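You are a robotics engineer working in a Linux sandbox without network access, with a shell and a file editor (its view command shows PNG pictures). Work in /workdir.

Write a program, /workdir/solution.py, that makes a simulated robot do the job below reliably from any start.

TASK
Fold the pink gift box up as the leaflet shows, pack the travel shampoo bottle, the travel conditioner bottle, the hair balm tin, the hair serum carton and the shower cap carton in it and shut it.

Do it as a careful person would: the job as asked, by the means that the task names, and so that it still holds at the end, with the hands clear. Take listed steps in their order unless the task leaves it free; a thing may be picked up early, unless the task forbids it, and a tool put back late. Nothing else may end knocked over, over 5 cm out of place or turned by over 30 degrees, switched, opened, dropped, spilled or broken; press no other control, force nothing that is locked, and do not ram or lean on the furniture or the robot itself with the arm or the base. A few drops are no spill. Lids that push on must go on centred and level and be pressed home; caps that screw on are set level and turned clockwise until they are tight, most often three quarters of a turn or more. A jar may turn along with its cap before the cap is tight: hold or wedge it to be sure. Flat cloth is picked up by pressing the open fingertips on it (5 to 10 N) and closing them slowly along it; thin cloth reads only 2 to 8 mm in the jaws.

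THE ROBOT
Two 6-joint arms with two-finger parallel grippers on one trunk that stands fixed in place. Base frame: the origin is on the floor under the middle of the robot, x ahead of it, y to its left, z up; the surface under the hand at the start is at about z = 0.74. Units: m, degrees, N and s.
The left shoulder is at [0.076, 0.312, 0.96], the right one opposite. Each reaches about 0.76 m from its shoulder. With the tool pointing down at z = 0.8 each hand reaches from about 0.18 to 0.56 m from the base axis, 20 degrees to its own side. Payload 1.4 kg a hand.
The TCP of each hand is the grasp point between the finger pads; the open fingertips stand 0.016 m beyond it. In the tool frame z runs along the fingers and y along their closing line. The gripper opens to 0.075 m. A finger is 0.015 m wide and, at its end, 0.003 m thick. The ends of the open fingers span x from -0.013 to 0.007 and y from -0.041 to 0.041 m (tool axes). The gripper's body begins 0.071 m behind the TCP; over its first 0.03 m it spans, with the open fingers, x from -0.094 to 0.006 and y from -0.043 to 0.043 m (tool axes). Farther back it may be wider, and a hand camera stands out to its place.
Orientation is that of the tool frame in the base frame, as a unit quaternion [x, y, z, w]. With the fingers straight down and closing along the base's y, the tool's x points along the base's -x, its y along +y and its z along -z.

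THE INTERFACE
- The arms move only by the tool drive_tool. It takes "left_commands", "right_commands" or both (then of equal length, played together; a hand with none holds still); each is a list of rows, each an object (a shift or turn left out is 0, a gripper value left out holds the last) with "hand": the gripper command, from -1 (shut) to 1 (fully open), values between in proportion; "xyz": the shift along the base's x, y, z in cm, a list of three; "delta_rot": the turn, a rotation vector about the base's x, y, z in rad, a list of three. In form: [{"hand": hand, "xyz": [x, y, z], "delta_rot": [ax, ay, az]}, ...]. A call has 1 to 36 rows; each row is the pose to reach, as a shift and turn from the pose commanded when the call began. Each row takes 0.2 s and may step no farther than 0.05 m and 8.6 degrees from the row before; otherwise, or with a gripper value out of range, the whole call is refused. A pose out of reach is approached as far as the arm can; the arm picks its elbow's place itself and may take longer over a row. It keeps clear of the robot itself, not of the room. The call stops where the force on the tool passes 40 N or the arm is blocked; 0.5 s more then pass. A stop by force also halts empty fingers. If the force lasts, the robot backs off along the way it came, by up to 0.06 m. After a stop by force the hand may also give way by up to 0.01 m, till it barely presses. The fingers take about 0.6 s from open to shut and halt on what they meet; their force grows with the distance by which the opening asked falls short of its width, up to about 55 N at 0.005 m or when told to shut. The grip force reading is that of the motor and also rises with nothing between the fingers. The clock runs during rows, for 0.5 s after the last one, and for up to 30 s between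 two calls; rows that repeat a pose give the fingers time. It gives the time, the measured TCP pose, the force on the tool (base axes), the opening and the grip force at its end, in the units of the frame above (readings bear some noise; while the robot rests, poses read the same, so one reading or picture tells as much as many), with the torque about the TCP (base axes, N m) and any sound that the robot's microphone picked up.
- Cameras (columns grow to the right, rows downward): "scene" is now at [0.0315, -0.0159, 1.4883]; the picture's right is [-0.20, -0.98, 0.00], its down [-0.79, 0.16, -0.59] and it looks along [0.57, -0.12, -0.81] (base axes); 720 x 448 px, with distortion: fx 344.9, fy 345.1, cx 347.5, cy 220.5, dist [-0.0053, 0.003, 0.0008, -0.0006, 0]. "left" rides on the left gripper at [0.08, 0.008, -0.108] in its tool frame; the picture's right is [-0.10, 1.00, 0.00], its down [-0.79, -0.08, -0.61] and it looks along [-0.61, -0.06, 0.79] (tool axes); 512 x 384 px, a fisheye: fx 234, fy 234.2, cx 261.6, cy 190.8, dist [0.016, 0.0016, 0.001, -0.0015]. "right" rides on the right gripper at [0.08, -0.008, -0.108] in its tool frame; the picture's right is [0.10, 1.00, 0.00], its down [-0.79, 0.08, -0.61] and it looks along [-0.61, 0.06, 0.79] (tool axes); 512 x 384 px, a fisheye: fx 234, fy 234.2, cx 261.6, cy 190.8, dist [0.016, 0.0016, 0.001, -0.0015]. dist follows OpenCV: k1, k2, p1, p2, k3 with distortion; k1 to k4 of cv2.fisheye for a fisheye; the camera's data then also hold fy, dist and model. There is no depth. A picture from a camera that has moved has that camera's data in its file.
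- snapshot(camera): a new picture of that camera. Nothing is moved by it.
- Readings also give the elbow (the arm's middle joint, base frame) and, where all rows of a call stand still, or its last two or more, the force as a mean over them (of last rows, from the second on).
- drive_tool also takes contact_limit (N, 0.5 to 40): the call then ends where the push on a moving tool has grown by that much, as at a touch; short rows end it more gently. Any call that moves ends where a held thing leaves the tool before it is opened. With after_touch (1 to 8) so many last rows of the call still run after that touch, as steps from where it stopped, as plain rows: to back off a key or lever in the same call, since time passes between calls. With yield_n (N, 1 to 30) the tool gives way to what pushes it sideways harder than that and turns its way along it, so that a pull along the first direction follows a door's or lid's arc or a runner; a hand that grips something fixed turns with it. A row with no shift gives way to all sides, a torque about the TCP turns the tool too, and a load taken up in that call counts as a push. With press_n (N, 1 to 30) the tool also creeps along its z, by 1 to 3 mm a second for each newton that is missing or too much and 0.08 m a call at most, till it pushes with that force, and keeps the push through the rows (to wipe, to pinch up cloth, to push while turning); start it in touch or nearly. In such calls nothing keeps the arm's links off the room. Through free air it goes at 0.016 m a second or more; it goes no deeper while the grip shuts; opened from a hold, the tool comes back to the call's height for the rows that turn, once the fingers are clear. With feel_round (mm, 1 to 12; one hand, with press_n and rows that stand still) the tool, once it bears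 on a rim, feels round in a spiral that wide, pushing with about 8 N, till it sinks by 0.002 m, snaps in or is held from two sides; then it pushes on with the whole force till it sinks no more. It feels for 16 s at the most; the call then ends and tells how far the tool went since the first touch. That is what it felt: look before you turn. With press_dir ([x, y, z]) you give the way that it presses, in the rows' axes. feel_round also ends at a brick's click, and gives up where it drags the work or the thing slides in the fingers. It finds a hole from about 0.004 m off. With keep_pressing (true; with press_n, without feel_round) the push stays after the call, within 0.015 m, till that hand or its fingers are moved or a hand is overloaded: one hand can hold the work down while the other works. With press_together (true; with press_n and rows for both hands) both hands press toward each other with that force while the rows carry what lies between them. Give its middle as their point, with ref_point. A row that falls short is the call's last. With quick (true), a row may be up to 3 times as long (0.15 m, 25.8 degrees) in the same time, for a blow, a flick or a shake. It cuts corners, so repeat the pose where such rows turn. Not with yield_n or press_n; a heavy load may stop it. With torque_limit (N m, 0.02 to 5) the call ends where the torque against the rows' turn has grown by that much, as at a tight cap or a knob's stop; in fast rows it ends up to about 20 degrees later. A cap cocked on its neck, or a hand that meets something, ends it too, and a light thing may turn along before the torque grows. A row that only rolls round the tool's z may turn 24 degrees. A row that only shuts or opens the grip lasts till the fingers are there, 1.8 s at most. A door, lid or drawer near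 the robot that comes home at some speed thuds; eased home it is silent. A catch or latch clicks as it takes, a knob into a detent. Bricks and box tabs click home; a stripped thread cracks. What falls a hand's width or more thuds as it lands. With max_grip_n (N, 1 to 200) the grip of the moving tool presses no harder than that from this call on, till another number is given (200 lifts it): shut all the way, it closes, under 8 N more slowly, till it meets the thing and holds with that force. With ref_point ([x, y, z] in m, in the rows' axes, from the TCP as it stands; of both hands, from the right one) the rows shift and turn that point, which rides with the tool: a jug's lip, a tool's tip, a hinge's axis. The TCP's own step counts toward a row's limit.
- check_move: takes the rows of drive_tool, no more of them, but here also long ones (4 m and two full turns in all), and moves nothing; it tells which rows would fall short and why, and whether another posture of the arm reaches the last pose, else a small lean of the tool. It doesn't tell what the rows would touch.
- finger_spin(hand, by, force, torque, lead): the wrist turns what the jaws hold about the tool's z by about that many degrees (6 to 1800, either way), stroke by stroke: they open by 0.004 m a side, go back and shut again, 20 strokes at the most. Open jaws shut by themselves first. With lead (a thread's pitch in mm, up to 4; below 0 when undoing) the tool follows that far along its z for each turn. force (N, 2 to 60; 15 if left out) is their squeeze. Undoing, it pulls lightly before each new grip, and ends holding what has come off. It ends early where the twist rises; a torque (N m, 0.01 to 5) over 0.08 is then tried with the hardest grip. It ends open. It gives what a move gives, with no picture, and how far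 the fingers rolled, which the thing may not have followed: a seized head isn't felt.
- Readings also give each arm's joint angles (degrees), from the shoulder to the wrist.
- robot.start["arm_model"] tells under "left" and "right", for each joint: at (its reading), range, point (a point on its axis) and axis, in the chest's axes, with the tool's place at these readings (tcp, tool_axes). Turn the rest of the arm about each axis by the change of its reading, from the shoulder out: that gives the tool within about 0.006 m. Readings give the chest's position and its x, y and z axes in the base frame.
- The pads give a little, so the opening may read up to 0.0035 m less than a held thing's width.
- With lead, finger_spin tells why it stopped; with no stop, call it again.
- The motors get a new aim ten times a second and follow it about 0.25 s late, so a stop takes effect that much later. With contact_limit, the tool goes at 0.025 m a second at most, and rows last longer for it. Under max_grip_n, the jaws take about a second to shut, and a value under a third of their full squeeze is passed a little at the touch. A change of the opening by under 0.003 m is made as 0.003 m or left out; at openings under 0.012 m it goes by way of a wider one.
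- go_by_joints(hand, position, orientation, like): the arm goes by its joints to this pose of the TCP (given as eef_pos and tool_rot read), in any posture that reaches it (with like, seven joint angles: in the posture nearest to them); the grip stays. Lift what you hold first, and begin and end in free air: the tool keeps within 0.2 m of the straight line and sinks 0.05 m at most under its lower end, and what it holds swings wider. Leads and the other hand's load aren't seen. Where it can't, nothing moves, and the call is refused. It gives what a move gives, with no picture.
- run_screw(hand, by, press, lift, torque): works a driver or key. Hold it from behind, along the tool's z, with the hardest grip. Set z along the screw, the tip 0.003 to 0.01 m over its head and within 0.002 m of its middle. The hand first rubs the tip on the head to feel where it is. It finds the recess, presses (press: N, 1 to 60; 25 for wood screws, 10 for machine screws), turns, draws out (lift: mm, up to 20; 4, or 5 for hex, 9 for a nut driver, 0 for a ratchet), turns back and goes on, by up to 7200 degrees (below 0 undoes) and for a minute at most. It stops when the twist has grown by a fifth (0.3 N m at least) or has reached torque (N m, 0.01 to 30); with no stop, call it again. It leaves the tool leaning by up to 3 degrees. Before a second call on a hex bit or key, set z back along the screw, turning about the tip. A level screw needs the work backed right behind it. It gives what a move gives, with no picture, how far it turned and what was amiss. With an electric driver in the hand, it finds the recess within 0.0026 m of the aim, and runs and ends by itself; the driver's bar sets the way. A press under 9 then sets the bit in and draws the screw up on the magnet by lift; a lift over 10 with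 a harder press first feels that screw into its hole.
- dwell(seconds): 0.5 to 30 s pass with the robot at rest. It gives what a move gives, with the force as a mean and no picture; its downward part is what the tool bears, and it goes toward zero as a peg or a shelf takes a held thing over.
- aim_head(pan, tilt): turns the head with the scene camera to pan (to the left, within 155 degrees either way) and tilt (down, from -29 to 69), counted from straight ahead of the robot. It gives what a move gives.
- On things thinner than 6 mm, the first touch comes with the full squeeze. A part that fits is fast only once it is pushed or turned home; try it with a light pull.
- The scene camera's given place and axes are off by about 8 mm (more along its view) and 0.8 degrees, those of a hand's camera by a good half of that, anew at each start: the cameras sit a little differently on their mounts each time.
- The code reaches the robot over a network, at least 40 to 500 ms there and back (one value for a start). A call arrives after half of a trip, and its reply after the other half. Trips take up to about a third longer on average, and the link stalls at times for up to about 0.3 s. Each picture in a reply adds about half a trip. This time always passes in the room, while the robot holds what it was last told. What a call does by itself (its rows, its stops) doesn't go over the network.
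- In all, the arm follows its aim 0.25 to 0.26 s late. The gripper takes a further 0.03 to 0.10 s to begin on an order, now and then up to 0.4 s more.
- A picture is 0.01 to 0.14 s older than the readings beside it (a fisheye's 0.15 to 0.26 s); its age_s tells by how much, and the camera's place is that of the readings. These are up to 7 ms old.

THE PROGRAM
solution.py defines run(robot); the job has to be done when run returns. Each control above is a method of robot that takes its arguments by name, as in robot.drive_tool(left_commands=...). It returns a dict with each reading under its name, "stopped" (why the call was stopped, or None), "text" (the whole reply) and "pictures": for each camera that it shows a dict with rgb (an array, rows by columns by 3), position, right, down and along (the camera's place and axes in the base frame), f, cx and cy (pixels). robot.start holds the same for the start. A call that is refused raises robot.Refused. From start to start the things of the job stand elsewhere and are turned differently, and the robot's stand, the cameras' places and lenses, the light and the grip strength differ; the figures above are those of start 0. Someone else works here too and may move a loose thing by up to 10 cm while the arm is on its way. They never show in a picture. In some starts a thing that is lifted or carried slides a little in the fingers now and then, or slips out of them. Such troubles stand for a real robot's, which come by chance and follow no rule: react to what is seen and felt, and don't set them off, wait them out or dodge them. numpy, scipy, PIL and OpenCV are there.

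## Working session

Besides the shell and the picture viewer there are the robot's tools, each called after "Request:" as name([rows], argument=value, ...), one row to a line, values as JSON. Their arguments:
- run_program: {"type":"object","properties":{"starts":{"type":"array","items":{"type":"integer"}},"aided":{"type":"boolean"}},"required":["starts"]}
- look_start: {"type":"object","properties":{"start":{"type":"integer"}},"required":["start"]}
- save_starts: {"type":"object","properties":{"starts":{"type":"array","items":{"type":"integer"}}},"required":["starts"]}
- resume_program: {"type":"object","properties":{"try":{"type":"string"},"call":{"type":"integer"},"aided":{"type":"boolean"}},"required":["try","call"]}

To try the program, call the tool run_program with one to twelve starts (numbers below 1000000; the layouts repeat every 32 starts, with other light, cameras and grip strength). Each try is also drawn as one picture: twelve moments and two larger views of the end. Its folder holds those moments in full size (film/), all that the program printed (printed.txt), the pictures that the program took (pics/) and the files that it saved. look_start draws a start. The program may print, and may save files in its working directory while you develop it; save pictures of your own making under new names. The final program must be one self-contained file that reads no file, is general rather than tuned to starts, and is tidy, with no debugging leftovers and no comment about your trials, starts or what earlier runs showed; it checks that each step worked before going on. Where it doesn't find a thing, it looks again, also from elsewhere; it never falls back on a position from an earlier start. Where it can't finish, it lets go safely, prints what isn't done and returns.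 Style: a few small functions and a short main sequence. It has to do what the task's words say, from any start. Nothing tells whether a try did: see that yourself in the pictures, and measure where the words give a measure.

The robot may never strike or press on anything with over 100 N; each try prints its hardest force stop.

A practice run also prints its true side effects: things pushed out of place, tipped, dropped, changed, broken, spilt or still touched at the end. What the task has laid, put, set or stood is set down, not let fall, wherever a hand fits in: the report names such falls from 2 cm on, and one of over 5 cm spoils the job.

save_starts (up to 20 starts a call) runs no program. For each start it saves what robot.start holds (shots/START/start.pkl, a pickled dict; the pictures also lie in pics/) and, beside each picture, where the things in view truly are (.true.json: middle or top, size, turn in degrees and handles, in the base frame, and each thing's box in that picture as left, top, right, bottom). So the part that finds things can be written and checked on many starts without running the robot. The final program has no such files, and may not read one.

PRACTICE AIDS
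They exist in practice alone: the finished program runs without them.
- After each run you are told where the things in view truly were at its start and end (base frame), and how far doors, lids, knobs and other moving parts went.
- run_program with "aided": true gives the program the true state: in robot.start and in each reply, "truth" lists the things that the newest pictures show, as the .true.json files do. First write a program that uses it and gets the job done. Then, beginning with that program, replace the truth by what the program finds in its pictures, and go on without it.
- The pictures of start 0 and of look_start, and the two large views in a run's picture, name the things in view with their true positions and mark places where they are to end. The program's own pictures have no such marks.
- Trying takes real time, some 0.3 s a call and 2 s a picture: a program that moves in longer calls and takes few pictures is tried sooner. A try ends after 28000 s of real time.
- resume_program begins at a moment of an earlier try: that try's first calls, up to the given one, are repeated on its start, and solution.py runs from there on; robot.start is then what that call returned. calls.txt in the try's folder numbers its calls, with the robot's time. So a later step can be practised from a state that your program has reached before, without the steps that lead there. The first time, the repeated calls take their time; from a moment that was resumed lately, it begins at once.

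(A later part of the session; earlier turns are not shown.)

```bash
cd /workdir; for s in 1 3 4 6; do echo "--- $s"; ./lg 068 $s 14 17; done
```

```text
--- 1
== 14 fold the flap call 276 robot 580s
277 fold_f1422 r[0 0 0]F[-1 0 0]o75
 = locate err[-4 -8 0] BW36/38 LID16/12
279 fold_f1425 r[0 1 2]F[0 0 -1]o75
280 set_gr633 r[0 1 1]F[1 0 0]o2
281 fold_f1430 r[2 0 1]F[2 0 -2]o2 | FL98 LID8
282 fold_f1432 r[2 -5 5]a14F[-1 1 -1]o2 | FL113 LID0 STOP stopped in row 4 (right hand): the force on the tool passed its limit at 40 N (t
283 settle640 r[0 0 0]F[-1 0 0]o2
284 fold_f1433 r[3 1 1]F[-1 0 -3]o2 | FL84
285 set_gr633 r[3 1 1]F[1 0 0]o40 | FL60 LID4
286 fold_f1435 r[0 -1 -2]F[0 0 1]o40
 = locate err[-3 -9 0] BW0/38 LID3/4
== -> True RS89 LS89 RF90 LF90 RB93 LB92 FW90 WT86 IW94 BW38 LID4 RW65 LW66 FL60
== 15 crease the far wing call 287 robot 598s
289 crease1446 r[3 2 1]F[-2 0 -6]o2 | box[5 9 2 1 0] LW90 LB89
290 crease1450 r[1 0 0]F[0 2 -5]o2 | box[4 11 2 0 0] LW140 BW0
291 crease1451 r[18 -1 -2]a4F[-3 1 -19]o27 | box[1 11 2 -1 0] LW102 LID0
292 crease1454 r[-1 0 -4]F[-1 -1 0]o40 | box[1 8 2 -2 0] LW75 LID5
== -> True RS89 LS89 RF90 LF90 RB93 LB89 FW90 WT86 IW94 LID5 RW65 LW75 FL60
== 16 crease the near wing call 292 robot 616s
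294 crease1446 r[-4 -1 -4]F[2 2 -1]o2 | RW90 LID11
295 crease1450 r[24 4 -5]a7F[5 6 -8]o6 | box[16 25 2 8 0] RW126 LID6
296 crease1451 r[-4 3 -2]F[3 0 -22]o26 | box[19 26 2 8 0] RW68 LID0
297 crease1454 r[0 0 -2]F[-1 1 1]o40 | box[10 15 2 2 0] LID5
== -> True RS89 LS89 RF90 LF90 RB93 LB89 FW90 WT86 IW94 LID5 RW68 LW75 FL60
--- 3
== 14 fold the flap call 269 robot 643s
270 fold_f1422 r[0 0 0]F[1 0 0]o75
 = locate err[-3 -5 0] BW39/40 LID21/18
272 fold_f1425 r[0 0 2]F[-1 0 0]o75
273 set_gr633 r[0 -1 0]F[0 -1 0]o2
274 fold_f1430 r[0 1 1]F[1 1 -2]o2 | FL98 LID8
275 fold_f1432 r[1 2 0]F[0 -1 -4]o2 | FL127 LID0
276 fold_f1433 r[1 1 1]F[1 0 -2]o2 | FL84
277 set_gr633 r[1 1 1]F[0 -1 -1]o40 | FL66 LID5
278 fold_f1435 r[-2 -1 -1]F[-2 -2 0]o40
 = locate err[-3 -6 0] BW-4/40 LID13/5
== -> True RS90 LS89 RF90 LF90 RB94 LB87 FW90 WT82 IW98 BW40 LID5 RW66 LW66 FL66
== 15 crease the far wing call 279 robot 663s
281 crease1446 r[4 0 1]F[-1 2 -6]o2 | LW90
282 crease1450 r[2 0 4]F[-1 3 -7]o2 | LW141
283 crease1451 r[4 -2 -2]F[-1 -1 -22]o27 | box[2 6 2 -1 0] LW172 LID0
284 crease1454 r[-1 -1 -3]F[1 1 -1]o40 | LW97 LID5
== -> True RS90 LS89 RF90 LF90 RB94 LB87 FW90 WT82 IW98 BW40 LID5 RW66 LW97 FL66
== 16 crease the near wing call 284 robot 682s
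286 crease1446 r[-3 1 1]F[1 2 -5]o2 | RW90
287 crease1450 r[-3 0 1]F[1 4 -3]o2 | box[3 8 1 0 0] RW142
288 crease1451 r[-20 -1 -1]a5F[2 0 -25]o26 | RW120 LID0
289 crease1454 r[-1 -1 -2]F[1 1 1]o40 | box[6 11 1 2 0] RW78 LID4
== -> True RS90 LS89 RF90 LF90 RB94 LB87 FW90 WT82 IW98 BW40 LID4 RW78 LW97 FL66
--- 4
== 14 fold the flap call 306 robot 576s
307 fold_f1422 r[0 -1 0]F[2 0 1]o75
 = locate err[5 6 0] BW35/38 LID11/7
309 fold_f1425 r[0 0 1]F[1 1 0]o75
310 set_gr633 r[0 0 1]F[-1 1 0]o2
311 fold_f1430 r[2 -1 1]F[3 1 -2]o2 | FL98
312 fold_f1432 r[2 1 0]F[0 0 -5]o2 | FL127 LID0
313 fold_f1433 r[2 0 1]F[-1 -1 -2]o2 | FL84
314 set_gr633 r[2 0 0]F[-1 0 -1]o40 | FL65 LID3
315 fold_f1435 r[-2 -1 -2]F[0 0 2]o40
 = locate err[5 6 0] BW-3/38 LID9/3
== -> True RS89 LS89 RF90 LF90 RB93 LB88 FW90 WT80 IW101 BW38 LID3 RW65 LW65 FL65
== 15 crease the far wing call 316 robot 592s
318 crease1446 r[3 1 2]F[-1 0 -5]o2 | LW89
319 crease1450 r[2 -1 2]F[-2 3 -6]o2 | LW141
320 crease1451 r[7 -2 -1]F[-1 0 -22]o27 | LW172 LID0
321 crease1454 r[-2 0 -3]F[1 1 1]o40 | box[-8 -6 1 -2 0] LW95 LID3
== -> True RS89 LS89 RF90 LF90 RB93 LB88 FW90 WT80 IW101 BW38 LID3 RW65 LW95 FL65
== 16 crease the near wing call 321 robot 608s
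323 crease1446 r[-4 1 0]F[1 1 -3]o2 | box[-6 -5 1 -1 0] RW90
324 crease1450 r[-4 0 0]F[3 3 -3]o2 | box[-4 -4 1 0 0] RW142
325 crease1451 r[-20 -2 0]a5F[3 -2 -26]o28 | RW115 LID0
326 crease1454 r[0 -2 -1]F[0 -1 1]o40 | box[-1 -1 1 2 0] RW76 LID3
== -> True RS89 LS89 RF90 LF90 RB93 LB88 FW90 WT80 IW101 BW38 LID3 RW76 LW95 FL65
--- 6
== 14 fold the flap call 268 robot 589s
269 fold_f1422 r[0 -1 0]F[0 -1 0]o75
 = locate err[-5 -3 0] BW38/39 LID24/21
271 fold_f1425 r[1 -1 1]F[-1 1 -1]o75
272 set_gr633 r[0 -2 -1]F[0 0 0]o2
273 fold_f1430 r[1 0 1]F[1 1 0]o2 | FL97 LID8
274 fold_f1432 r[2 0 0]F[0 0 -4]o2 | FL127 LID0
275 fold_f1433 r[2 0 0]F[-1 -1 -1]o2 | FL84
276 set_gr633 r[0 0 -1]F[0 -1 0]o40 | FL66 LID6
277 fold_f1435 r[0 0 0]F[-1 -1 0]o40
 = locate err[-5 -4 0] BW-1/39 LID10/6
== -> True RS90 LS89 RF90 LF90 RB93 LB89 FW90 WT81 IW100 BW39 LID6 RW66 LW66 FL66
== 15 crease the far wing call 278 robot 608s
280 crease1446 r[5 1 2]F[-2 2 -5]o2 | box[7 4 1 1 0] LW90
281 crease1450 r[2 -4 0]F[-2 2 -3]o2 | LW140 LID2
282 crease1451 r[9 -3 -2]F[-1 1 -22]o27 | box[4 5 2 0 0] LW172 LID0
283 crease1454 r[-1 -1 -4]F[1 0 1]o40 | LW96 LID5
== -> True RS89 LS89 RF90 LF90 RB93 LB89 FW90 WT81 IW100 BW39 LID5 RW66 LW96 FL66
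== 16 crease the near wing call 283 robot 626s
285 crease1446 r[-3 -1 1]F[0 0 -3]o2 | RW90
286 crease1450 r[-2 -2 0]F[3 4 -6]o2 | RW142
287 crease1451 r[-17 -2 1]a5F[2 0 -27]o27 | box[6 7 2 1 0] RW146 LID0
288 crease1454 r[0 -1 -1]F[-1 1 0]o40 | box[9 8 1 3 0] RW81 LID5
== -> True RS89 LS89 RF90 LF90 RB93 LB89 FW90 WT81 IW100 BW39 LID5 RW81 LW96 FL65
```

```bash
cd /workdir; for s in 0 4; do echo "--- $s"; ./lg 068 $s 8 9 | head -40; done; for s in 1 2 3 5 6 7; do echo "--- $s"; ./lg 068 $s 8 9 | tail -8; done
```

```text
--- 0
== 8 fold the front wall call 207 robot 406s
208 lift_f1287 l[0 -1 2]F[2 0 0]o0 r[2 0 2]F[0 -2 -2]o2 | box[-10 2 15 -1 7] BW3
209 lift_f1289 l[1 -6 4]F[-1 -1 -1]o0 | box[-9 -1 14 -1 6]
210 lift_f1290 l[1 -9 3]F[-1 -1 1]o0 r[-1 -3 1]F[0 5 -20]o2 | box[-9 -2 3 -1 1] IW5 WT6 FW12 BW0
211 lift_f1291 l[0 -3 -1]F[1 -3 0]o0 | box[-9 -2 1 -1 0] IW8 WT9 FW54
212 lift_f1294 l[-1 -5 -1]F[-2 -1 0]o0 | FW79
213 lift_f1294 l[-1 2 3]F[0 -2 -3]o40 | IW12 WT14 FW91 RF95 LS79
214 lift_f1294 l[-1 0 4]F[0 -2 -6]o60 | WT42 IW16 RF100 LF97
215 fold_f1307 l[0 -3 0]F[1 0 -5]o60 | WT71 IW22 RF98 LS86
216 fold_f1307 l[0 -6 4]F[2 0 -6]o44 | WT89 IW29 RF95 LF94 LS89
217 fold_f1307 l[0 -8 -3]F[2 -2 -5]o32 | IW49 FW88 WT97 RF90 LF90
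218 fold_f1307 l[1 -7 -11]F[0 0 0]o26 | IW63 STOP stopped in row 1 (left hand): the held thing left the tool; the commanded pose i
219 fold_f1307 l[0 -7 -13]F[-2 -1 -5]o26 r[-1 -2 2]F[-1 5 -20]o2
220 settle640 l[0 -7 -13]F[-1 0 -2]o26
221 fold_f1309 l[0 -7 -11]F[-1 0 3]o9 | box[-9 -2 3 -1 1] IW111 WT69
222 fold_f1311 l[1 -4 -16]F[-1 1 -17]o8 | box[-10 -1 1 -1 0]
223 fold_f1312 l[0 -2 -14]F[1 2 4]o8
224 set_gr633 l[-5 2 -12]F[0 0 0]o30 | IW109
225 fold_f1314 l[0 2 -2]F[-1 0 1]o30
226 press_1327 l[-1 2 2]F[-2 1 -8]o0
227 press_1328 l[-1 3 0]F[1 -2 -17]o0
228 press_1329 l[-1 -1 -3]F[-4 3 0]o40
== -> False RS90 LS88 RF90 LF90 RB-4 FW90 WT70 IW108
229 settle640 r[-1 -2 1]F[0 4 -21]o2
230 releas1042 r[1 -1 2]F[-1 0 -2]o2
231 set_gr633 r[-10 -2 3]F[1 0 -6]o35 | box[-6 0 1 -1 0]
232 releas1044 r[-1 1 0]F[-1 0 0]o35 | IW62 WT51 FW52 RS83 LF87 LS83
233 stand_1102 l[1 0 1]F[-3 2 1]o40 r[0 0 0]F[0 1 0]o35
234 stand_1102 l[18 -13 -25]a4F[1 -1 0]o40 r[-1 -1 -1]F[-1 0 1]o35
235 stand_1102 l[0 0 -2]F[-2 1 0]o40 r[2 2 0]F[-1 -2 0]o35
 = locate err[9 -4 0] 
== 8 fold the front wall call 238 robot 453s
239 travel660 r[-3 -4 0]F[1 1 0]o45 | box[-9 4 1 0 0]
 = locate err[8 -4 1] 
241 take:1064 r[0 -1 2]F[0 1 -5]o45
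242 set_gr633 r[3 -1 2]F[1 1 -5]o2 | RS90 LID-0
243 take:1066 r[1 -2 2]F[0 1 -21]o2
 = locate err[9 -3 0] 
246 fold_f1304 l[1 0 3]F[1 -2 -1]o75 | IW58 WT49 FW66 LF96
247 fold_f1307 l[-7 13 -21]a4F[1 -1 -1]o60 | FW50 LF93
--- 4
== 8 fold the front wall call 203 robot 398s
204 lift_f1287 l[1 0 2]F[0 0 -1]o0 r[2 0 2]F[0 -2 -2]o2 | box[-8 -4 14 0 6] BW2 LID4
205 lift_f1289 l[2 -4 3]F[0 -2 0]o0 | box[-7 -7 13 0 6]
206 lift_f1290 l[2 -8 3]F[0 -1 1]o0 r[-1 -4 1]F[-1 6 -19]o2 | box[-8 -9 2 0 1] IW5 WT6 FW11 BW0 LID-0
207 lift_f1291 l[1 -3 1]F[1 -4 -2]o0 | IW8 WT9 FW53
208 lift_f1294 l[1 -3 -1]F[2 -3 1]o0 | IW6 WT7 FW79
209 lift_f1294 l[0 3 3]F[1 -3 -3]o40 | IW12 WT14 FW91 RF94
210 lift_f1294 l[1 0 3]F[3 -1 -4]o60 | WT46 RF98
211 fold_f1307 l[2 -3 0]F[0 0 -6]o60 | WT79 LF98 LS88
212 fold_f1307 l[1 -8 11]F[1 -2 -9]o44 | WT89 IW14 RF101 LS90
213 fold_f1307 l[1 -12 -1]F[-1 1 1]o33 | IW47 WT97 LF92 RF92 STOP stopped in row 2 (left hand): the held thing left the tool; the commanded pose i
214 fold_f1307 l[2 -9 -7]F[0 1 -5]o33 r[-1 -4 1]F[0 6 -23]o2 | IW50
215 settle640 l[2 -9 -7]F[0 1 -4]o33
216 fold_f1307 l[0 -8 -8]F[2 -3 -5]o26 | IW59
217 fold_f1309 l[1 -8 -5]F[0 -1 2]o8 | IW108 WT72 LF90 RF90 LS88
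218 fold_f1311 l[1 -5 -10]F[1 -1 -18]o8
219 fold_f1312 l[1 -4 -8]F[-3 4 2]o8
220 set_gr633 l[-2 -1 -6]F[-1 1 0]o29 | IW104 WT75
221 fold_f1314 l[-3 0 -4]F[-3 3 0]o29
222 press_1327 l[-2 8 -1]F[-2 0 -8]o0
223 press_1328 l[-2 7 -4]F[0 -1 -19]o0
224 press_1329 l[4 -2 0]F[1 -1 0]o40 | WT79 IW100
== -> False RS90 LS89 RF90 LF90 FW90 WT79 IW100
225 settle640 r[-1 -3 1]F[0 5 -19]o2
226 releas1042 r[0 -3 2]F[1 1 -3]o2
227 set_gr633 r[-9 -3 2]F[2 1 -7]o35 | box[-3 -7 1 -1 0]
228 releas1044 r[-3 0 -1]F[0 0 1]o35
229 stand_1102 l[5 -4 1]F[-1 1 0]o40 r[0 0 0]F[0 0 0]o35
230 stand_1102 l[10 -8 -30]a5F[-1 1 1]o40 r[-1 0 -2]F[0 1 1]o35
231 stand_1102 l[0 0 -7]F[-2 0 0]o40 r[1 0 -1]F[0 0 0]o35
 = locate err[7 3 0] 
== 8 fold the front wall call 234 robot 444s
235 travel660 r[-1 0 0]F[1 1 0]o45 | box[-7 -3 1 0 0]
 = locate err[7 3 0] 
237 take:1064 r[0 -1 2]F[0 1 -5]o45
238 set_gr633 r[1 0 1]F[1 1 -4]o2 | box[-5 -3 1 0 0]
239 take:1066 r[0 -2 0]F[0 -2 -17]o2
 = locate err[-1 3 2] 
241 travel660 l[1 1 2]F[0 0 0]o75 | box[1 -3 1 -2 0]
242 fold_f1304 l[1 -8 6]F[2 -1 -1]o75
--- 1
214 fold_f1311 l[2 -7 -14]F[-2 1 -18]o9
215 fold_f1312 l[1 -3 -10]F[3 -1 5]o9
216 set_gr633 l[-2 1 -6]F[0 0 1]o30 | IW104 WT75
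217 fold_f1314 l[0 -1 2]F[1 -1 0]o30
218 press_1327 l[3 9 -11]F[-4 1 -2]o0 | WT80 IW99 heard: click, click
219 press_1328 l[10 0 -4]F[1 -2 -12]o0
220 press_1329 l[5 -4 -4]F[-3 2 0]o40 | box[10 2 1 -3 0] WT87 IW92
== -> True RS89 LS89 RF90 LF90 RB-4 FW89 WT87 IW92
--- 2
237 fold_f1311 l[-1 -4 -14]F[-1 -1 -17]o8 | box[-7 -4 1 -1 0]
238 fold_f1312 l[0 -1 -13]F[3 -3 4]o8
239 set_gr633 l[-2 1 -6]F[1 0 0]o29 | IW105 WT74
240 fold_f1314 l[-3 1 -4]F[2 -3 0]o29
241 press_1327 l[0 0 1]F[-2 1 -3]o0 | WT80 IW98 heard: click, click
242 press_1328 l[-2 -1 -1]F[0 0 -15]o0 | FW90
243 press_1329 l[-1 0 -3]F[0 0 1]o40 | WT82 IW97
== -> True RS89 LS89 RF90 LF90 RB-4 FW90 WT82 IW97
--- 3
210 fold_f1311 l[-1 -6 -13]F[-3 1 -18]o9
211 fold_f1312 l[0 -3 -8]F[-3 4 2]o8
212 set_gr633 l[0 -1 -5]F[0 1 0]o30 | IW104 WT75
213 fold_f1314 l[-1 0 -3]F[-2 2 0]o30
214 press_1327 l[-2 1 1]F[-2 0 -5]o0 | WT82 IW97 heard: click, click
215 press_1328 l[-2 1 -3]F[-2 2 -15]o0
216 press_1329 l[-1 0 -2]F[-2 0 2]o40
== -> True RS90 LS89 RF90 LF90 RB-4 FW90 WT82 IW97
--- 5
226 fold_f1311 l[3 -3 -16]F[1 -1 -17]o8 | box[-4 -6 1 -2 0]
227 fold_f1312 l[3 -1 -14]F[-4 3 4]o8
228 set_gr633 l[1 0 0]F[2 -2 0]o30 | IW104 WT75
229 fold_f1314 l[0 -2 2]F[1 -1 0]o30
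230 press_1327 l[-3 10 -1]F[-1 0 -9]o0 | WT79 IW100
231 press_1328 l[-4 11 -4]F[-1 1 -20]o0 | heard: click, click
232 press_1329 l[4 -2 -25]F[2 -1 0]o40 | WT82 IW97
== -> True RS90 LS89 RF90 LF90 RB-6 FW90 WT82 IW97
--- 6
206 fold_f1311 l[0 -5 -12]F[1 -3 -19]o8
207 fold_f1312 l[0 -3 -10]F[5 -2 3]o8
208 set_gr633 l[-3 -1 -3]F[-1 1 1]o30 | IW104 WT75
209 fold_f1314 l[-5 1 -5]F[1 0 0]o30
210 press_1327 l[-18 16 -12]a4F[4 -4 -8]o0
211 press_1328 l[-17 15 -14]a4F[-1 1 -15]o0 | box[6 -5 1 -2 0] WT78 IW101
212 press_1329 l[-12 11 -25]F[1 -1 0]o40 | box[8 -7 1 -3 0] WT81 IW98 heard: click, click
== -> True RS89 LS89 RF90 LF90 RB-6 FW90 WT81 IW98
--- 7
206 fold_f1311 l[3 -4 -10]F[-2 1 -19]o8
207 fold_f1312 l[3 -3 -10]F[3 -2 3]o8
208 set_gr633 l[-1 0 -6]F[1 0 0]o30 | IW106 WT73
209 fold_f1314 l[-1 0 -6]F[0 -1 0]o30
210 press_1327 l[6 -5 8]F[0 0 -5]o0 | WT81 IW98 heard: click, click
211 press_1328 l[0 0 1]F[-1 1 -16]o0
212 press_1329 l[1 -1 -3]F[-2 3 0]o40
== -> True RS89 LS89 RF90 LF90 FW90 WT82 IW97
```

```bash
cd /workdir; ./lg 068 2 17 19 | cut -c1-170 | head -90; grep "= calibrate" runs/068_start1/log.txt | cut -c1-330
```

```text
== 17 set the box down call 316 robot 688s
317 set_do1558 r[1 -1 -1]F[0 0 0]o40
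318 carry:1075 l[-5 2 -7]F[-3 0 1]o9 | box[-3 0 7 1 1]
319 carry:1077 l[-10 7 -10]F[1 -1 -8]o8 | box[-9 5 1 1 0]
 = locate err[6 -2 1] 
321 releas1042 l[-8 6 -7]F[1 -1 0]o8 | box[-5 1 3 -2 1]
322 set_gr633 l[-4 4 -4]F[0 0 0]o35 | box[-4 1 1 -2 0]
323 releas1044 l[-1 3 0]F[0 0 2]o35
324 travel660 r[-1 0 0]F[1 -1 2]o75 | BW4
== -> True RS89 LS89 RF90 LF90 RB94 LB88 FW90 WT82 IW97 BW4 LID4 RW73 LW75 FL66
== 18 pack the items call 324 robot 701s
 = find_items green[9 -1 -1] orange[7 -2 1] white[8 -2 0] blue[10 -1 -3] purple[7 -3 -1]
 = locate err[7 -1 1] 
328 travel660 l[-1 0 0]F[0 -1 0]o74 | box[-7 1 1 -1 0]
 = find_items green[11 -1 -1] orange[8 0 -1] white[10 -3 0] purple[9 0 1]
330 grasp:907 l[1 0 0]F[-2 1 0]o60 | orange[311 284 0 88 0]
331 set_gr633 l[0 0 -1]F[0 0 0]o0
332 set_gr633 l[0 0 -1]F[0 0 0]o56
333 let_go919 l[-1 2 -2]F[-1 1 0]o56
 = find_items green[9 -1 -1] white[8 -2 0] blue[10 -2 -3] orange[8 -2 0] purple[8 -3 -1]
 = locate err[7 -1 1] 
 = find_items green[10 -1 -1] orange[9 1 0]
339 grasp:907 l[1 0 2]F[0 0 -1]o60
340 set_gr633 l[-1 1 1]F[0 1 0]o35
341 grasp:909 l[-3 1 -2]F[1 -1 1]o35 | orange[308 285 65 88 0]
 = locate err[7 -1 1] 
343 put:926 l[-17 14 -26]F[-1 1 1]o35 | orange[412 -27 51 176 2]
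344 put:926 l[-23 16 0]a6F[1 -1 -5]o35 | orange[403 -21 5 176 3]
345 set_gr633 l[-22 16 -8]a6F[1 -1 -5]o41 | orange[403 -21 3 176 0]
346 let_go919 l[0 0 -4]F[-3 2 1]o41 | orange[404 -24 3 174 0]
 = find_items green[9 -1 -1] white[8 -2 0] blue[10 -2 -3] purple[8 -3 -1] orange[7 -2 0]
 = locate err[7 -1 1] 
 = find_items purple[8 0 -1] white[9 -2 0] green[11 -2 -1]
352 grasp:907 l[1 -1 2]F[0 0 -1]o60
353 set_gr633 l[-1 0 -1]F[0 1 1]o35
354 grasp:909 l[-3 1 -2]F[2 -1 1]o35 | purple[361 191 66 -89 1]
 = locate err[7 -1 1] 
356 put:926 l[-38 33 -30]F[0 -1 1]o35 | purple[387 -53 46 -4 3]
357 put:926 l[-43 35 17]a5F[0 -1 -12]o35 | purple[379 -47 22 -4 3]
358 set_gr633 l[-41 34 9]a4F[0 -1 -10]o41 | purple[378 -59 12 -2 80]
359 let_go919 l[0 1 -6]F[-2 2 0]o41 | purple[378 -61 11 -2 90]
 = find_items green[9 -1 -1] white[8 -2 0] blue[10 -2 -3] orange[7 -2 0]
 = locate err[7 -1 1] 
 = find_items green[9 0 -1] white[7 1 0]
365 grasp:907 l[1 1 1]F[0 1 -2]o50
366 set_gr633 l[0 0 -1]F[0 0 0]o25
367 grasp:909 l[-2 1 -3]F[0 0 0]o25 | green[427 260 66 91 0]
 = locate err[6 -1 1] 
369 put:926 l[2 1 1]F[-2 2 0]o25 | green[434 5 74 176 1]
370 put:926 l[1 -1 17]F[-4 0 -8]o25 | green[434 4 22 176 2]
371 set_gr633 l[0 0 11]F[0 -1 -3]o31 | green[434 6 3 172 0]
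372 let_go919 l[-2 1 -5]F[1 -1 0]o31
 = find_items white[9 -1 0] blue[10 -2 -3] green[8 -2 0] orange[7 -2 -2]
 = locate err[6 -1 1] 
 = find_items white[7 -2 0] blue[5 -1 1]
378 grasp:907 l[1 0 2]F[-1 1 -1]o75
379 set_gr633 l[0 0 0]F[-1 -1 0]o50
380 grasp:909 l[-2 2 -4]F[3 0 1]o50 | white[440 171 65 -8 1]
 = locate err[7 -1 1] 
382 put:926 l[0 2 -1]F[3 -2 1]o50 | white[343 -66 72 5 0]
383 put:926 l[0 -1 34]F[-2 0 -13]o50 | white[344 -67 39 5 0]
384 set_gr633 l[-1 0 -1]F[-1 2 0]o56
385 let_go919 l[0 -1 -4]F[-3 2 1]o56
 = find_items blue[10 -2 -3] green[8 -2 0] orange[7 -2 -2]
 = locate err[7 -1 1] 
 = find_items blue[7 -2 -1]
391 grasp:907 l[2 0 4]F[1 0 -1]o66
392 set_gr633 l[1 0 0]F[-1 0 -2]o41
393 grasp:909 l[-1 2 -4]F[-3 0 1]o41 | blue[548 177 64 145 0]
 = locate err[6 -1 1] 
395 put:926 l[-1 1 -3]F[1 0 0]o41 | blue[350 4 67 176 1]
396 put:926 l[2 -2 19]F[2 -1 -8]o41 | blue[354 0 22 176 1]
397 set_gr633 l[1 -2 9]F[0 -1 0]o48 | blue[346 -1 15 175 26]
398 let_go919 l[-2 1 -4]F[1 -1 1]o48 | blue[343 3 14 176 24]
 = find_items green[8 -3 0] blue[12 -1 0] orange[8 -2 -4]
 = locate err[7 -1 1] 
== -> True RS89 LS89 RF90 LF90 RB94 LB88 FW90 WT82 IW97 BW4 LID4 RW73 LW74 FL66
  = calibrate left [ -0.2   1.    0.9   1.9  -0.1   0.2   0.1  -1.    0.    5.  -10.6   2.9   0.    0.1   0.8   0.8   3.3  -2.8   3.9   0.2   0.2   0. ] 4/0.4 f1/0.2 3/0.4 f0/0.1 4/0.4 f0/0.2 2/0.3 3/0.3
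  = calibrate right [ 0.6 -1.   1.2 -0.2  2.2 -0.3 -0.2 -0.6  0.  -0.6 -7.4 -3.2  0.   0.   0.8  0.9 -1.7 -1.8  0.3 -0.1 -0.1  0.1] 1/0.1 f0/0.2 2/0.4 f0/0.2 1/0.3 f0/0.1 1/0.1
  = calibrate left [-0.2  1.2 -0.1  3.3 -0.3  0.1  0.1 -1.5  0.   3.7 -6.9 -4.2  0.  -0.   0.5  0.3  3.3 -2.4  3.8  0.4  0.3  0. ] 2/0.6 f1/0.3 2/0.2 f1/0.2 5/0.4 f0/0.1 4/0.4 4/0.4 1/0.1 2/0.3 2/0.2 2/0.1 1/0.2 3/0.3 2/0.3
  = calibrate right [ 1.1 -0.3  0.7 -0.3  2.4  0.1  0.1 -0.5  0.  -2.5 -5.1 -0.3  0.   0.   0.8  1.4 -1.8 -1.6  0.  -0.  -0.1  0.1] 3/0.4 f0/0.2 4/0.7 f0/0.1 2/0.3 f0/0.2 3/0.3 2/0.2 1/0.1 2/0.2 2/0.5 3/0.4 5/0.8 2/0.3 1/0.4 1/0.2
```

```bash
cd /workdir; ./lg 068 6 18 19 | cut -c1-150 | sed -n 1,75p | grep -v "locate err" | grep -vE "let_go|grasp:90[79]"; echo; ./lg 068 5 18 19 | cut -c1-150 | grep -v "locate err" | grep -vE "let_go|grasp:90[79]" | sed -n 28,62p
```

```text
== 18 pack the items call 296 robot 656s
 = find_items green[-6 -1 0] blue[-7 -2 0] white[-7 -1 0] purple[-7 -4 0] orange[-7 -4 0]
 = find_items purple[-7 2 -2] orange[-7 1 0] blue[-8 3 0]
303 set_gr633 l[0 0 0]F[0 1 0]o0
304 set_gr633 l[0 0 0]F[0 -1 0]o56
 = find_items green[-6 -1 0] blue[-7 -2 0] white[-7 -1 0] orange[-7 -4 0] purple[-8 -6 0]
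 = find_items purple[-8 -2 0] orange[-8 -1 0]
312 set_gr633 l[1 1 0]F[0 0 0]o36
315 put:926 l[-44 36 -36]a4F[1 -1 0]o36 | purple[393 -44 32 -4 4]
316 put:926 l[-39 33 6]a4F[0 0 -6]o36 | purple[393 -44 5 -5 3]
317 set_gr633 l[-42 33 -7]a4F[0 0 -4]o41 | purple[393 -44 3 -4 0]
 = find_items green[-6 -1 0] blue[-7 -2 0] white[-7 -1 0] orange[-7 -4 0] purple[-6 -2 1]
 = find_items blue[-8 0 -2] white[-9 -2 0] green[-11 -3 2]
325 set_gr633 l[1 0 0]F[0 1 0]o41
328 put:926 l[0 2 0]F[2 -2 1]o41 | blue[368 7 70 -4 0]
329 put:926 l[2 0 2]F[0 0 0]o41 | blue[369 6 3 -4 0]
330 set_gr633 l[1 0 2]F[1 0 0]o47 | purple[392 -44 3 -3 0]
 = find_items green[-6 -1 0] white[-8 -1 0] orange[-7 -4 0] blue[-4 -1 0] purple[-6 -2 -1]
 = find_items green[-6 -1 0] orange[-6 1 -2]
338 set_gr633 l[0 0 1]F[-1 0 1]o36
341 put:926 l[-29 21 -32]a6F[-1 1 0]o36 | orange[410 -12 36 176 6]
342 put:926 l[-23 17 21]a4F[-1 -2 -12]o36 | orange[415 -16 23 176 4]
343 set_gr633 l[-21 15 11]a4F[1 -2 -8]o41 | orange[418 -18 23 177 18]
 = find_items green[-6 -1 0] white[-8 -1 0] blue[-6 -1 -2]
 = find_items white[-7 -3 0] green[-6 1 -2]
351 set_gr633 l[0 1 0]F[0 0 1]o50
354 put:926 l[0 1 1]F[4 -3 0]o50 | white[358 -62 73 -86 0]
355 put:926 l[2 1 19]F[-1 0 -6]o50 | white[358 -63 23 -86 0]
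356 set_gr633 l[3 -2 12]F[-1 0 -5]o56 | white[359 -67 20 -84 31]
 = find_items green[-6 -1 0] blue[-6 0 -2] orange[5 1 2]
 = find_items green[-7 0 0]
364 set_gr633 l[0 0 1]F[0 0 -1]o25
367 put:926 l[-11 9 -15]a4F[2 -1 0]o25 | green[437 17 55 176 4]
368 put:926 l[1 1 27]F[-3 0 -10]o25 | green[449 9 32 176 9]
369 set_gr633 l[6 -4 22]F[0 -1 -6]o31 | orange[434 -12 18 -173 21] green[462 2 29 174 21]
 = find_items white[567 122 0] blue[-6 -1 -2]
 = find_items none
 = find_items white[567 122 0] blue[-6 -1 -2]
379 travel660 l[1 2 5]F[3 -1 -1]o0
 = find_items none
 = find_items blue[-6 -1 -2]
 = find_items none
 = find_items none
 = find_items none
 = find_items blue[-7 -1 -2]

366 set_gr633 l[2 -2 27]F[2 -1 -8]o32 | orange[406 -13 11 171 90] green[439 -2 37 -7 36]
368 travel660 l[2 2 0]F[-1 -2 0]o75 | green[411 13 3 -8 0]
 = find_items white[-6 10 0] blue[-5 3 2] purple[3 4 1]
 = find_items blue[-3 4 0] white[-4 8 0]
374 set_gr633 l[-1 1 0]F[-1 -1 -1]o41
377 put:926 l[-1 1 -1]F[1 -2 0]o41 | blue[360 -1 70 173 0]
378 put:926 l[0 -1 34]F[0 -1 -16]o41 | blue[361 -1 38 173 1]
379 set_gr633 l[-1 -1 11]F[1 -2 -6]o46 | blue[342 0 22 171 49]
 = find_items white[-6 10 0] purple[3 3 3]
384 travel660 l[-7 3 -11]F[-1 0 -1]o0
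 = find_items white[-21 15 0]
386 slide_875 l[-8 -3 13]F[5 2 -7]o0
387 slide_877 l[-21 -1 -17]a4F[-2 0 0]o0 | white[579 316 15 -94 82]
 = find_items none
 = find_items purple[3 2 3]
 = find_items none
395 travel660 l[0 2 5]F[-1 0 0]o75
 = find_items none
 = find_items none
 = find_items none
== -> False RS90 LS89 RF90 LF90 RB92 LB88 FW90 WT81 IW98 BW3 LID6 RW75 LW93 FL65
402 travel660 l[-5 0 1]F[2 2 0]o75
== 18 pack the items call 403 robot 824s
 = find_items purple[3 2 3]
 = find_items none
407 travel660 l[-1 5 1]F[1 0 -1]o75
 = find_items none
 = find_items none
 = find_items none
== -> False RS90 LS89 RF90 LF90 RB92 LB88 FW90 WT81 IW98 BW3 LID6 RW75 LW93 FL65
== 18 pack the items call 415 robot 851s
 = find_items purple[3 2 3]
 = find_items none
 = find_items none
 = find_items none
```

```bash
cd /workdir; head -1 runs/068_start5/log.txt | cut -c1-300; grep -nE "^38[0-9] " runs/068_start5/log.txt | cut -c1-200; grep "= calibrate left" runs/068_start5/log.txt | cut -c1-300; grep -E "slide_item" runs/06[78]*/log.txt | cut -c1-190
```

```text
box[428 -120 1 -25 0] purple[525 150 0 101 0] orange[281 181 0 168 0] white[596 313 0 -132 0] green[614 111 0 29 0] blue[422 267 -1 -170 0]
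519:380 771s put>let_go:919  l[0 1 -1]a0F[2 0 0]o47 | 
520:381 775s park>travel:660  l[0 3 0]a0F[1 1 1]o74 | 
521:382 775s look_for>view:680 scene  | 
523:383 775s locate>view:680 scene  | 
525:384 783s pick>travel:660  l[-7 3 -11]a2F[-1 0 -1]o0 | 
526:385 783s pick>view:680 left  | 
528:386 786s pick>slide_item:875  l[-8 -3 13]a1F[5 2 -7]o0 | 
529:387 788s pick>slide_item:877  l[-21 -1 -17]a4F[-2 0 0]o0 | white[579 316 15 -94 82]
530:388 789s slide_item>withdraw:665  l[-3 2 -4]a1F[3 0 1]o0 | 
531:389 793s pick>travel:660  l[-1 -1 -3]a1F[-2 1 -1]o75 | 
  = calibrate left [ -0.2  -0.5  -0.4  -1.8   1.9  -1.2  -0.2  -0.6   0.  -27.6  -6.4  -6.1   0.   -0.1   0.7   1.    1.9  -1.6   4.6   0.   -0.3   0.1] 3/0.5 f1/0.3 2/0.2 f1/0.3 2/0.4 f0/0.2 2/0.1 4/0.3
  = calibrate left [ -0.6   0.   -0.7  -2.    2.   -1.6   0.1  -0.6   0.  -17.7  -5.9  -2.8   0.   -0.    0.5   0.5   2.4  -1.5   5.1   0.1  -0.5   0.2] 3/0.4 f1/0.5 1/0.2 f1/0.5 2/0.3 f1/0.3 2/0.2 3/0.3 1/0.1 2/0.3 2/0.3 2/0.1 2/0.3 2/0.3 1/0.1
runs/067_start0/log.txt:54 103s pick>slide_item:872  l[-1 -1 3]a1F[1 1 -7]o0 | 
runs/067_start0/log.txt:55 106s pick>slide_item:874  l[5 3 2]a1F[1 -1 -4]o0 | green[551 118 0 26 0]
runs/067_start0/log.txt:56 107s slide_item>withdraw:660  l[-2 1 -3]a0F[4 -1 1]o0 | 
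runs/067_start0/log.txt:59 112s pick>slide_item:872  l[-3 -2 2]a1F[4 1 -5]o0 | 
runs/067_start0/log.txt:60 114s pick>slide_item:874  l[3 2 2]a1F[-2 0 -5]o0 | green[519 119 0 25 0]
runs/067_start0/log.txt:61 116s slide_item>withdraw:660  l[-1 2 -3]a1F[2 -1 1]o0 | 
runs/067_start1/log.txt:54 114s pick>slide_item:872  l[-1 0 0]a0F[1 1 -4]o0 | green[620 -48 2 174 8]
runs/067_start1/log.txt:55 118s pick>slide_item:874  l[1 1 1]a1F[-3 2 -4]o0 | green[522 20 0 175 0]
runs/067_start1/log.txt:56 120s slide_item>withdraw:660  l[0 1 -3]a0F[0 0 1]o0 | 
runs/067_start1/log.txt:59 125s pick>slide_item:872  l[-4 -1 1]a1F[-1 1 -6]o0 | 
runs/067_start1/log.txt:60 127s pick>slide_item:874  l[2 0 1]a0F[-3 1 -5]o0 | green[493 41 0 175 0]
runs/067_start1/log.txt:61 129s slide_item>withdraw:660  l[-1 3 -4]a1F[4 -2 0]o0 | 
runs/067_start2/log.txt:65 142s pick>slide_item:872  l[-3 5 -2]a2F[-1 1 -4]o0 | 
runs/067_start2/log.txt:66 146s pick>slide_item:874  l[1 -1 -1]a0F[-1 3 -4]o0 | green[474 64 0 170 0]
runs/067_start2/log.txt:67 148s slide_item>withdraw:660  l[2 2 -2]a0F[-1 4 1]o0 | 
runs/067_start3/log.txt:54 130s pick>slide_item:872  l[-2 4 0]a1F[-2 2 -5]o0 | 
runs/067_start3/log.txt:55 134s pick>slide_item:874  l[-3 1 -1]a1F[2 -1 -2]o0 | green[546 87 0 -69 0]
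runs/067_start3/log.txt:56 136s slide_item>withdraw:660  l[0 0 -3]a0F[-1 1 0]o0 | 
runs/067_start4/log.txt:43 81s pick>slide_item:872  l[-4 0 1]a1F[4 -1 -6]o0 | 
runs/067_start4/log.txt:44 82s pick>slide_item:874  l[3 0 1]a1F[-4 1 -4]o0 | green[566 83 0 -118 0]
runs/067_start4/log.txt:45 84s slide_item>withdraw:660  l[-1 1 -4]a0F[0 0 0]o0 | 
runs/067_start4/log.txt:48 88s pick>slide_item:872  l[-4 -3 2]a1F[-1 2 -4]o0 | 
runs/067_start4/log.txt:49 90s pick>slide_item:874  l[3 0 1]a0F[-4 0 -4]o0 | green[545 92 0 -119 0]
runs/067_start4/log.txt:50 91s slide_item>withdraw:660  l[-1 1 -3]a0F[3 0 0]o0 | 
runs/067_start4/log.txt:53 96s pick>slide_item:872  l[-4 -3 1]a1F[4 0 -5]o0 | 
runs/067_start4/log.txt:54 97s pick>slide_item:874  l[4 0 1]a1F[-6 0 -5]o0 | green[526 97 0 -119 0]
runs/067_start4/log.txt:55 99s slide_item>withdraw:660  l[-1 1 -3]a0F[0 0 1]o0 | 
runs/067_start4/log.txt:58 103s pick>slide_item:872  l[-2 -3 1]a1F[3 -1 -4]o0 | 
runs/067_start4/log.txt:59 104s pick>slide_item:874  l[1 -1 1]a1F[1 0 -3]o0 | green[515 99 0 -120 0]
runs/067_start4/log.txt:60 106s slide_item>withdraw:660  l[-1 1 -4]a1F[-3 1 1]o0 | 
runs/067_start4/log.txt:65 122s pick>slide_item:872  l[-8 -1 -13]a2F[-1 0 0]o0 | green[507 104 0 -116 0]
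runs/067_start4/log.txt:66 124s pick>slide_item:874  l[-19 0 -15]a4F[-1 1 0]o0 | green[485 118 0 -127 0]
runs/067_start4/log.txt:67 125s slide_item>withdraw:660  l[-2 1 -5]a1F[1 0 0]o0 | 
runs/067_start5/log.txt:43 85s pick>slide_item:872  l[-3 -1 1]a0F[4 0 -6]o0 | 
runs/067_start5/log.txt:44 87s pick>slide_item:874  l[3 3 1]a1F[0 0 -4]o0 | green[575 126 0 29 0]
runs/067_start5/log.txt:45 89s slide_item>withdraw:660  l[-1 0 -5]a1F[-2 0 2]o0 | 
runs/067_start5/log.txt:48 94s pick>slide_item:872  l[-3 -3 2]a1F[0 1 -5]o0 | 
runs/067_start5/log.txt:49 96s pick>slide_item:874  l[3 1 2]a1F[-1 -1 -4]o0 | green[538 141 0 29 0]
runs/067_start5/log.txt:50 98s slide_item>withdraw:660  l[-1 1 -5]a0F[-1 -1 0]o0 | 
runs/067_start5/log.txt:61 128s pick>slide_item:872  l[-14 0 -17]a3F[4 0 -1]o0 | 
runs/067_start5/log.txt:62 131s pick>slide_item:874  l[-20 -1 -18]a4F[-2 -1 0]o0 | green[520 161 0 12 0]
runs/067_start5/log.txt:63 132s slide_item>withdraw:660  l[-2 0 -4]a0F[0 1 0]o0 | 
runs/068_start0/log.txt:54 106s pick>slide_item:875  l[-3 1 2]a1F[5 -1 -6]o0 | 
runs/068_start0/log.txt:55 110s pick>slide_item:877  l[4 2 2]a1F[-1 0 -5]o0 | green[536 111 0 26 0]
runs/068_start0/log.txt:56 111s slide_item>withdraw:665  l[-2 2 -5]a1F[2 -1 0]o0 | 
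runs/068_start1/log.txt:54 117s pick>slide_item:875  l[-4 1 0]a1F[3 0 -5]o0 | 
runs/068_start1/log.txt:55 121s pick>slide_item:877  l[-2 2 0]a0F[2 0 -4]o0 | green[513 25 0 175 0]
runs/068_start1/log.txt:56 123s slide_item>withdraw:665  l[-2 2 -5]a1F[-2 0 0]o0 | 
runs/068_start1/log.txt:59 129s pick>slide_item:875  l[-4 -1 1]a1F[-3 2 -5]o0 | 
runs/068_start1/log.txt:60 131s pick>slide_item:877  l[0 -1 1]a0F[-4 2 -4]o0 | green[492 41 0 175 0]
runs/068_start1/log.txt:61 133s slide_item>withdraw:665  l[-1 1 -3]a0F[-1 2 1]o0 | 
runs/068_start1/log.txt:365 774s pick>slide_item:875  l[-15 3 -18]a4F[-2 0 -3]o0 | orange[638 84 0 114 0]
runs/068_start1/log.txt:366 777s pick>slide_item:877  l[-21 3 -18]a5F[-1 0 0]o0 | orange[624 94 0 136 0]
runs/068_start1/log.txt:367 779s slide_item>withdraw:665  l[-2 1 -5]a0F[3 -1 0]o0 | 
runs/068_start1/log.txt:372 788s pick>slide_item:875  l[-4 1 0]a1F[4 -2 -5]o0 | 
runs/068_start1/log.txt:373 792s pick>slide_item:877  l[-1 1 0]a0F[-2 1 -5]o0 | orange[537 179 0 142 0]
runs/068_start1/log.txt:374 793s slide_item>withdraw:665  l[0 1 -3]a0F[-4 1 0]o0 | 
runs/068_start2/log.txt:65 146s pick>slide_item:875  l[-3 4 -3]a1F[1 -4 -6]o0 | 
runs/068_start2/log.txt:66 151s pick>slide_item:877  l[1 -2 -1]a1F[-1 3 -4]o0 | green[476 62 0 171 0]
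runs/068_start2/log.txt:67 152s slide_item>withdraw:665  l[1 2 -4]a1F[0 1 0]o0 | 
runs/068_start3/log.txt:64 160s pick>slide_item:875  l[-4 4 0]a1F[2 -2 -3]o0 | 
runs/068_start3/log.txt:65 163s pick>slide_item:877  l[-2 1 0]a1F[1 -1 -3]o0 | green[548 88 0 -69 0]
runs/068_start3/log.txt:66 165s slide_item>withdraw:665  l[1 -1 2]a0F[0 -1 1]o0 | 
runs/068_start3/log.txt:318 770s pick>slide_item:875  l[-2 -1 1]a1F[1 0 -4]o0 | 
runs/068_start3/log.txt:319 772s pick>slide_item:877  l[2 -1 0]a1F[2 -2 -4]o0 | white[357 170 0 -13 0]
runs/068_start3/log.txt:320 774s slide_item>withdraw:665  l[-1 2 -2]a0F[-1 1 0]o0 | 
runs/068_start4/log.txt:45 88s pick>slide_item:875  l[-3 -2 2]a1F[-2 1 -5]o0 | 
runs/068_start4/log.txt:46 90s pick>slide_item:877  l[0 1 2]a0F[-3 0 -2]o0 | green[563 86 0 -118 0]
runs/068_start4/log.txt:47 91s slide_item>withdraw:665  l[-1 1 -4]a0F[-4 1 0]o0 | 
runs/068_start4/log.txt:50 96s pick>slide_item:875  l[-4 -2 1]a1F[4 0 -4]o0 | 
runs/068_start4/log.txt:51 98s pick>slide_item:877  l[5 0 2]a1F[-4 0 -5]o0 | green[546 93 0 -118 0]
runs/068_start4/log.txt:52 99s slide_item>withdraw:665  l[-1 2 -4]a1F[0 0 1]o0 | 
runs/068_start4/log.txt:55 104s pick>slide_item:875  l[-4 -2 2]a1F[-1 1 -5]o0 | 
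runs/068_start4/log.txt:56 105s pick>slide_item:877  l[4 1 1]a1F[-3 0 -4]o0 | green[527 99 0 -119 0]
runs/068_start4/log.txt:57 106s slide_item>withdraw:665  l[-1 1 -4]a1F[-4 0 0]o0 | 
runs/068_start4/log.txt:60 111s pick>slide_item:875  l[-2 -1 1]a1F[1 1 -6]o0 | 
runs/068_start4/log.txt:61 113s pick>slide_item:877  l[2 0 2]a1F[-4 0 -4]o0 | green[515 98 0 -120 0]
runs/068_start4/log.txt:62 114s slide_item>withdraw:665  l[-2 2 -5]a1F[-1 0 1]o0 | 
runs/068_start4/log.txt:401 771s pick>slide_item:875  l[-4 1 0]a1F[4 -1 -5]o0 | 
runs/068_start4/log.txt:402 773s pick>slide_item:877  l[5 -2 1]a1F[-4 1 -4]o0 | blue[559 215 -1 -89 0]
runs/068_start4/log.txt:403 774s slide_item>withdraw:665  l[-1 0 -4]a1F[3 0 0]o0 | 
runs/068_start5/log.txt:43 88s pick>slide_item:875  l[-3 0 3]a1F[0 0 -5]o0 | 
runs/068_start5/log.txt:44 90s pick>slide_item:877  l[5 2 3]a1F[-2 -1 -4]o0 | green[576 125 0 29 0]
runs/068_start5/log.txt:45 92s slide_item>withdraw:665  l[0 1 -4]a0F[1 0 0]o0 | 
runs/068_start5/log.txt:48 96s pick>slide_item:875  l[-2 -2 2]a1F[4 0 -5]o0 | 
runs/068_start5/log.txt:49 98s pick>slide_item:877  l[5 1 2]a1F[-5 -1 -5]o0 | green[538 141 0 29 0]
runs/068_start5/log.txt:50 100s slide_item>withdraw:665  l[0 0 -4]a0F[-3 -1 1]o0 | 
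runs/068_start5/log.txt:332 678s pick>slide_item:875  l[-2 0 -1]a1F[1 -1 -4]o0 | 
runs/068_start5/log.txt:333 681s pick>slide_item:877  l[-1 3 -1]a1F[0 0 -1]o0 | orange[304 229 0 179 0]
runs/068_start5/log.txt:334 682s slide_item>withdraw:665  l[-1 0 -1]a0F[0 1 0]o0 | 
runs/068_start5/log.txt:337 687s pick>slide_item:875  l[-2 0 -1]a1F[1 0 -6]o0 | 
runs/068_start5/log.txt:338 690s pick>slide_item:877  l[2 2 0]a1F[1 1 -2]o0 | orange[332 278 0 -169 0]
runs/068_start5/log.txt:339 691s slide_item>withdraw:665  l[-1 -1 -2]a0F[0 0 1]o0 | 
runs/068_start5/log.txt:342 696s pick>slide_item:875  l[-1 0 0]a0F[0 0 -5]o0 | 
runs/068_start5/log.txt:343 699s pick>slide_item:877  l[3 1 0]a1F[2 1 -2]o0 | orange[353 327 0 -160 0]
runs/068_start5/log.txt:344 700s slide_item>withdraw:665  l[-3 0 -1]a0F[-1 0 2]o0 | 
runs/068_start5/log.txt:386 786s pick>slide_item:875  l[-8 -3 13]a1F[5 2 -7]o0 | 
runs/068_start5/log.txt:387 788s pick>slide_item:877  l[-21 -1 -17]a4F[-2 0 0]o0 | white[579 316 15 -94 82]
runs/068_start5/log.txt:388 789s slide_item>withdraw:665  l[-3 2 -4]a1F[3 0 1]o0 | 
runs/068_start6/log.txt:54 125s pick>slide_item:875  l[-4 -1 -1]a1F[0 0 -6]o0 | 
runs/068_start6/log.txt:55 127s pick>slide_item:877  l[-3 0 -1]a1F[3 -1 -4]o0 | white[520 99 0 -35 0]
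runs/068_start6/log.txt:56 129s slide_item>withdraw:665  l[-1 1 -3]a0F[3 0 1]o0 | 
runs/068_start7/log.txt:43 81s pick>slide_item:875  l[-2 2 0]a1F[-1 2 -8]o0 | 
runs/068_start7/log.txt:44 83s pick>slide_item:877  l[-1 3 1]a1F[-2 3 -4]o0 | purple[524 152 0 -31 0]
runs/068_start7/log.txt:45 84s slide_item>withdraw:665  l[0 1 -4]a1F[1 0 1]o0 | 
runs/068_start7/log.txt:59 115s pick>slide_item:875  l[-2 6 0]a1F[3 -4 -5]o0 | 
runs/068_start7/log.txt:60 119s pick>slide_item:877  l[2 -5 0]a1F[-2 4 -4]o0 | blue[506 52 -1 137 0]
runs/068_start7/log.txt:61 121s slide_item>withdraw:665  l[-1 0 -2]a0F[2 -3 0]o0 | 
```

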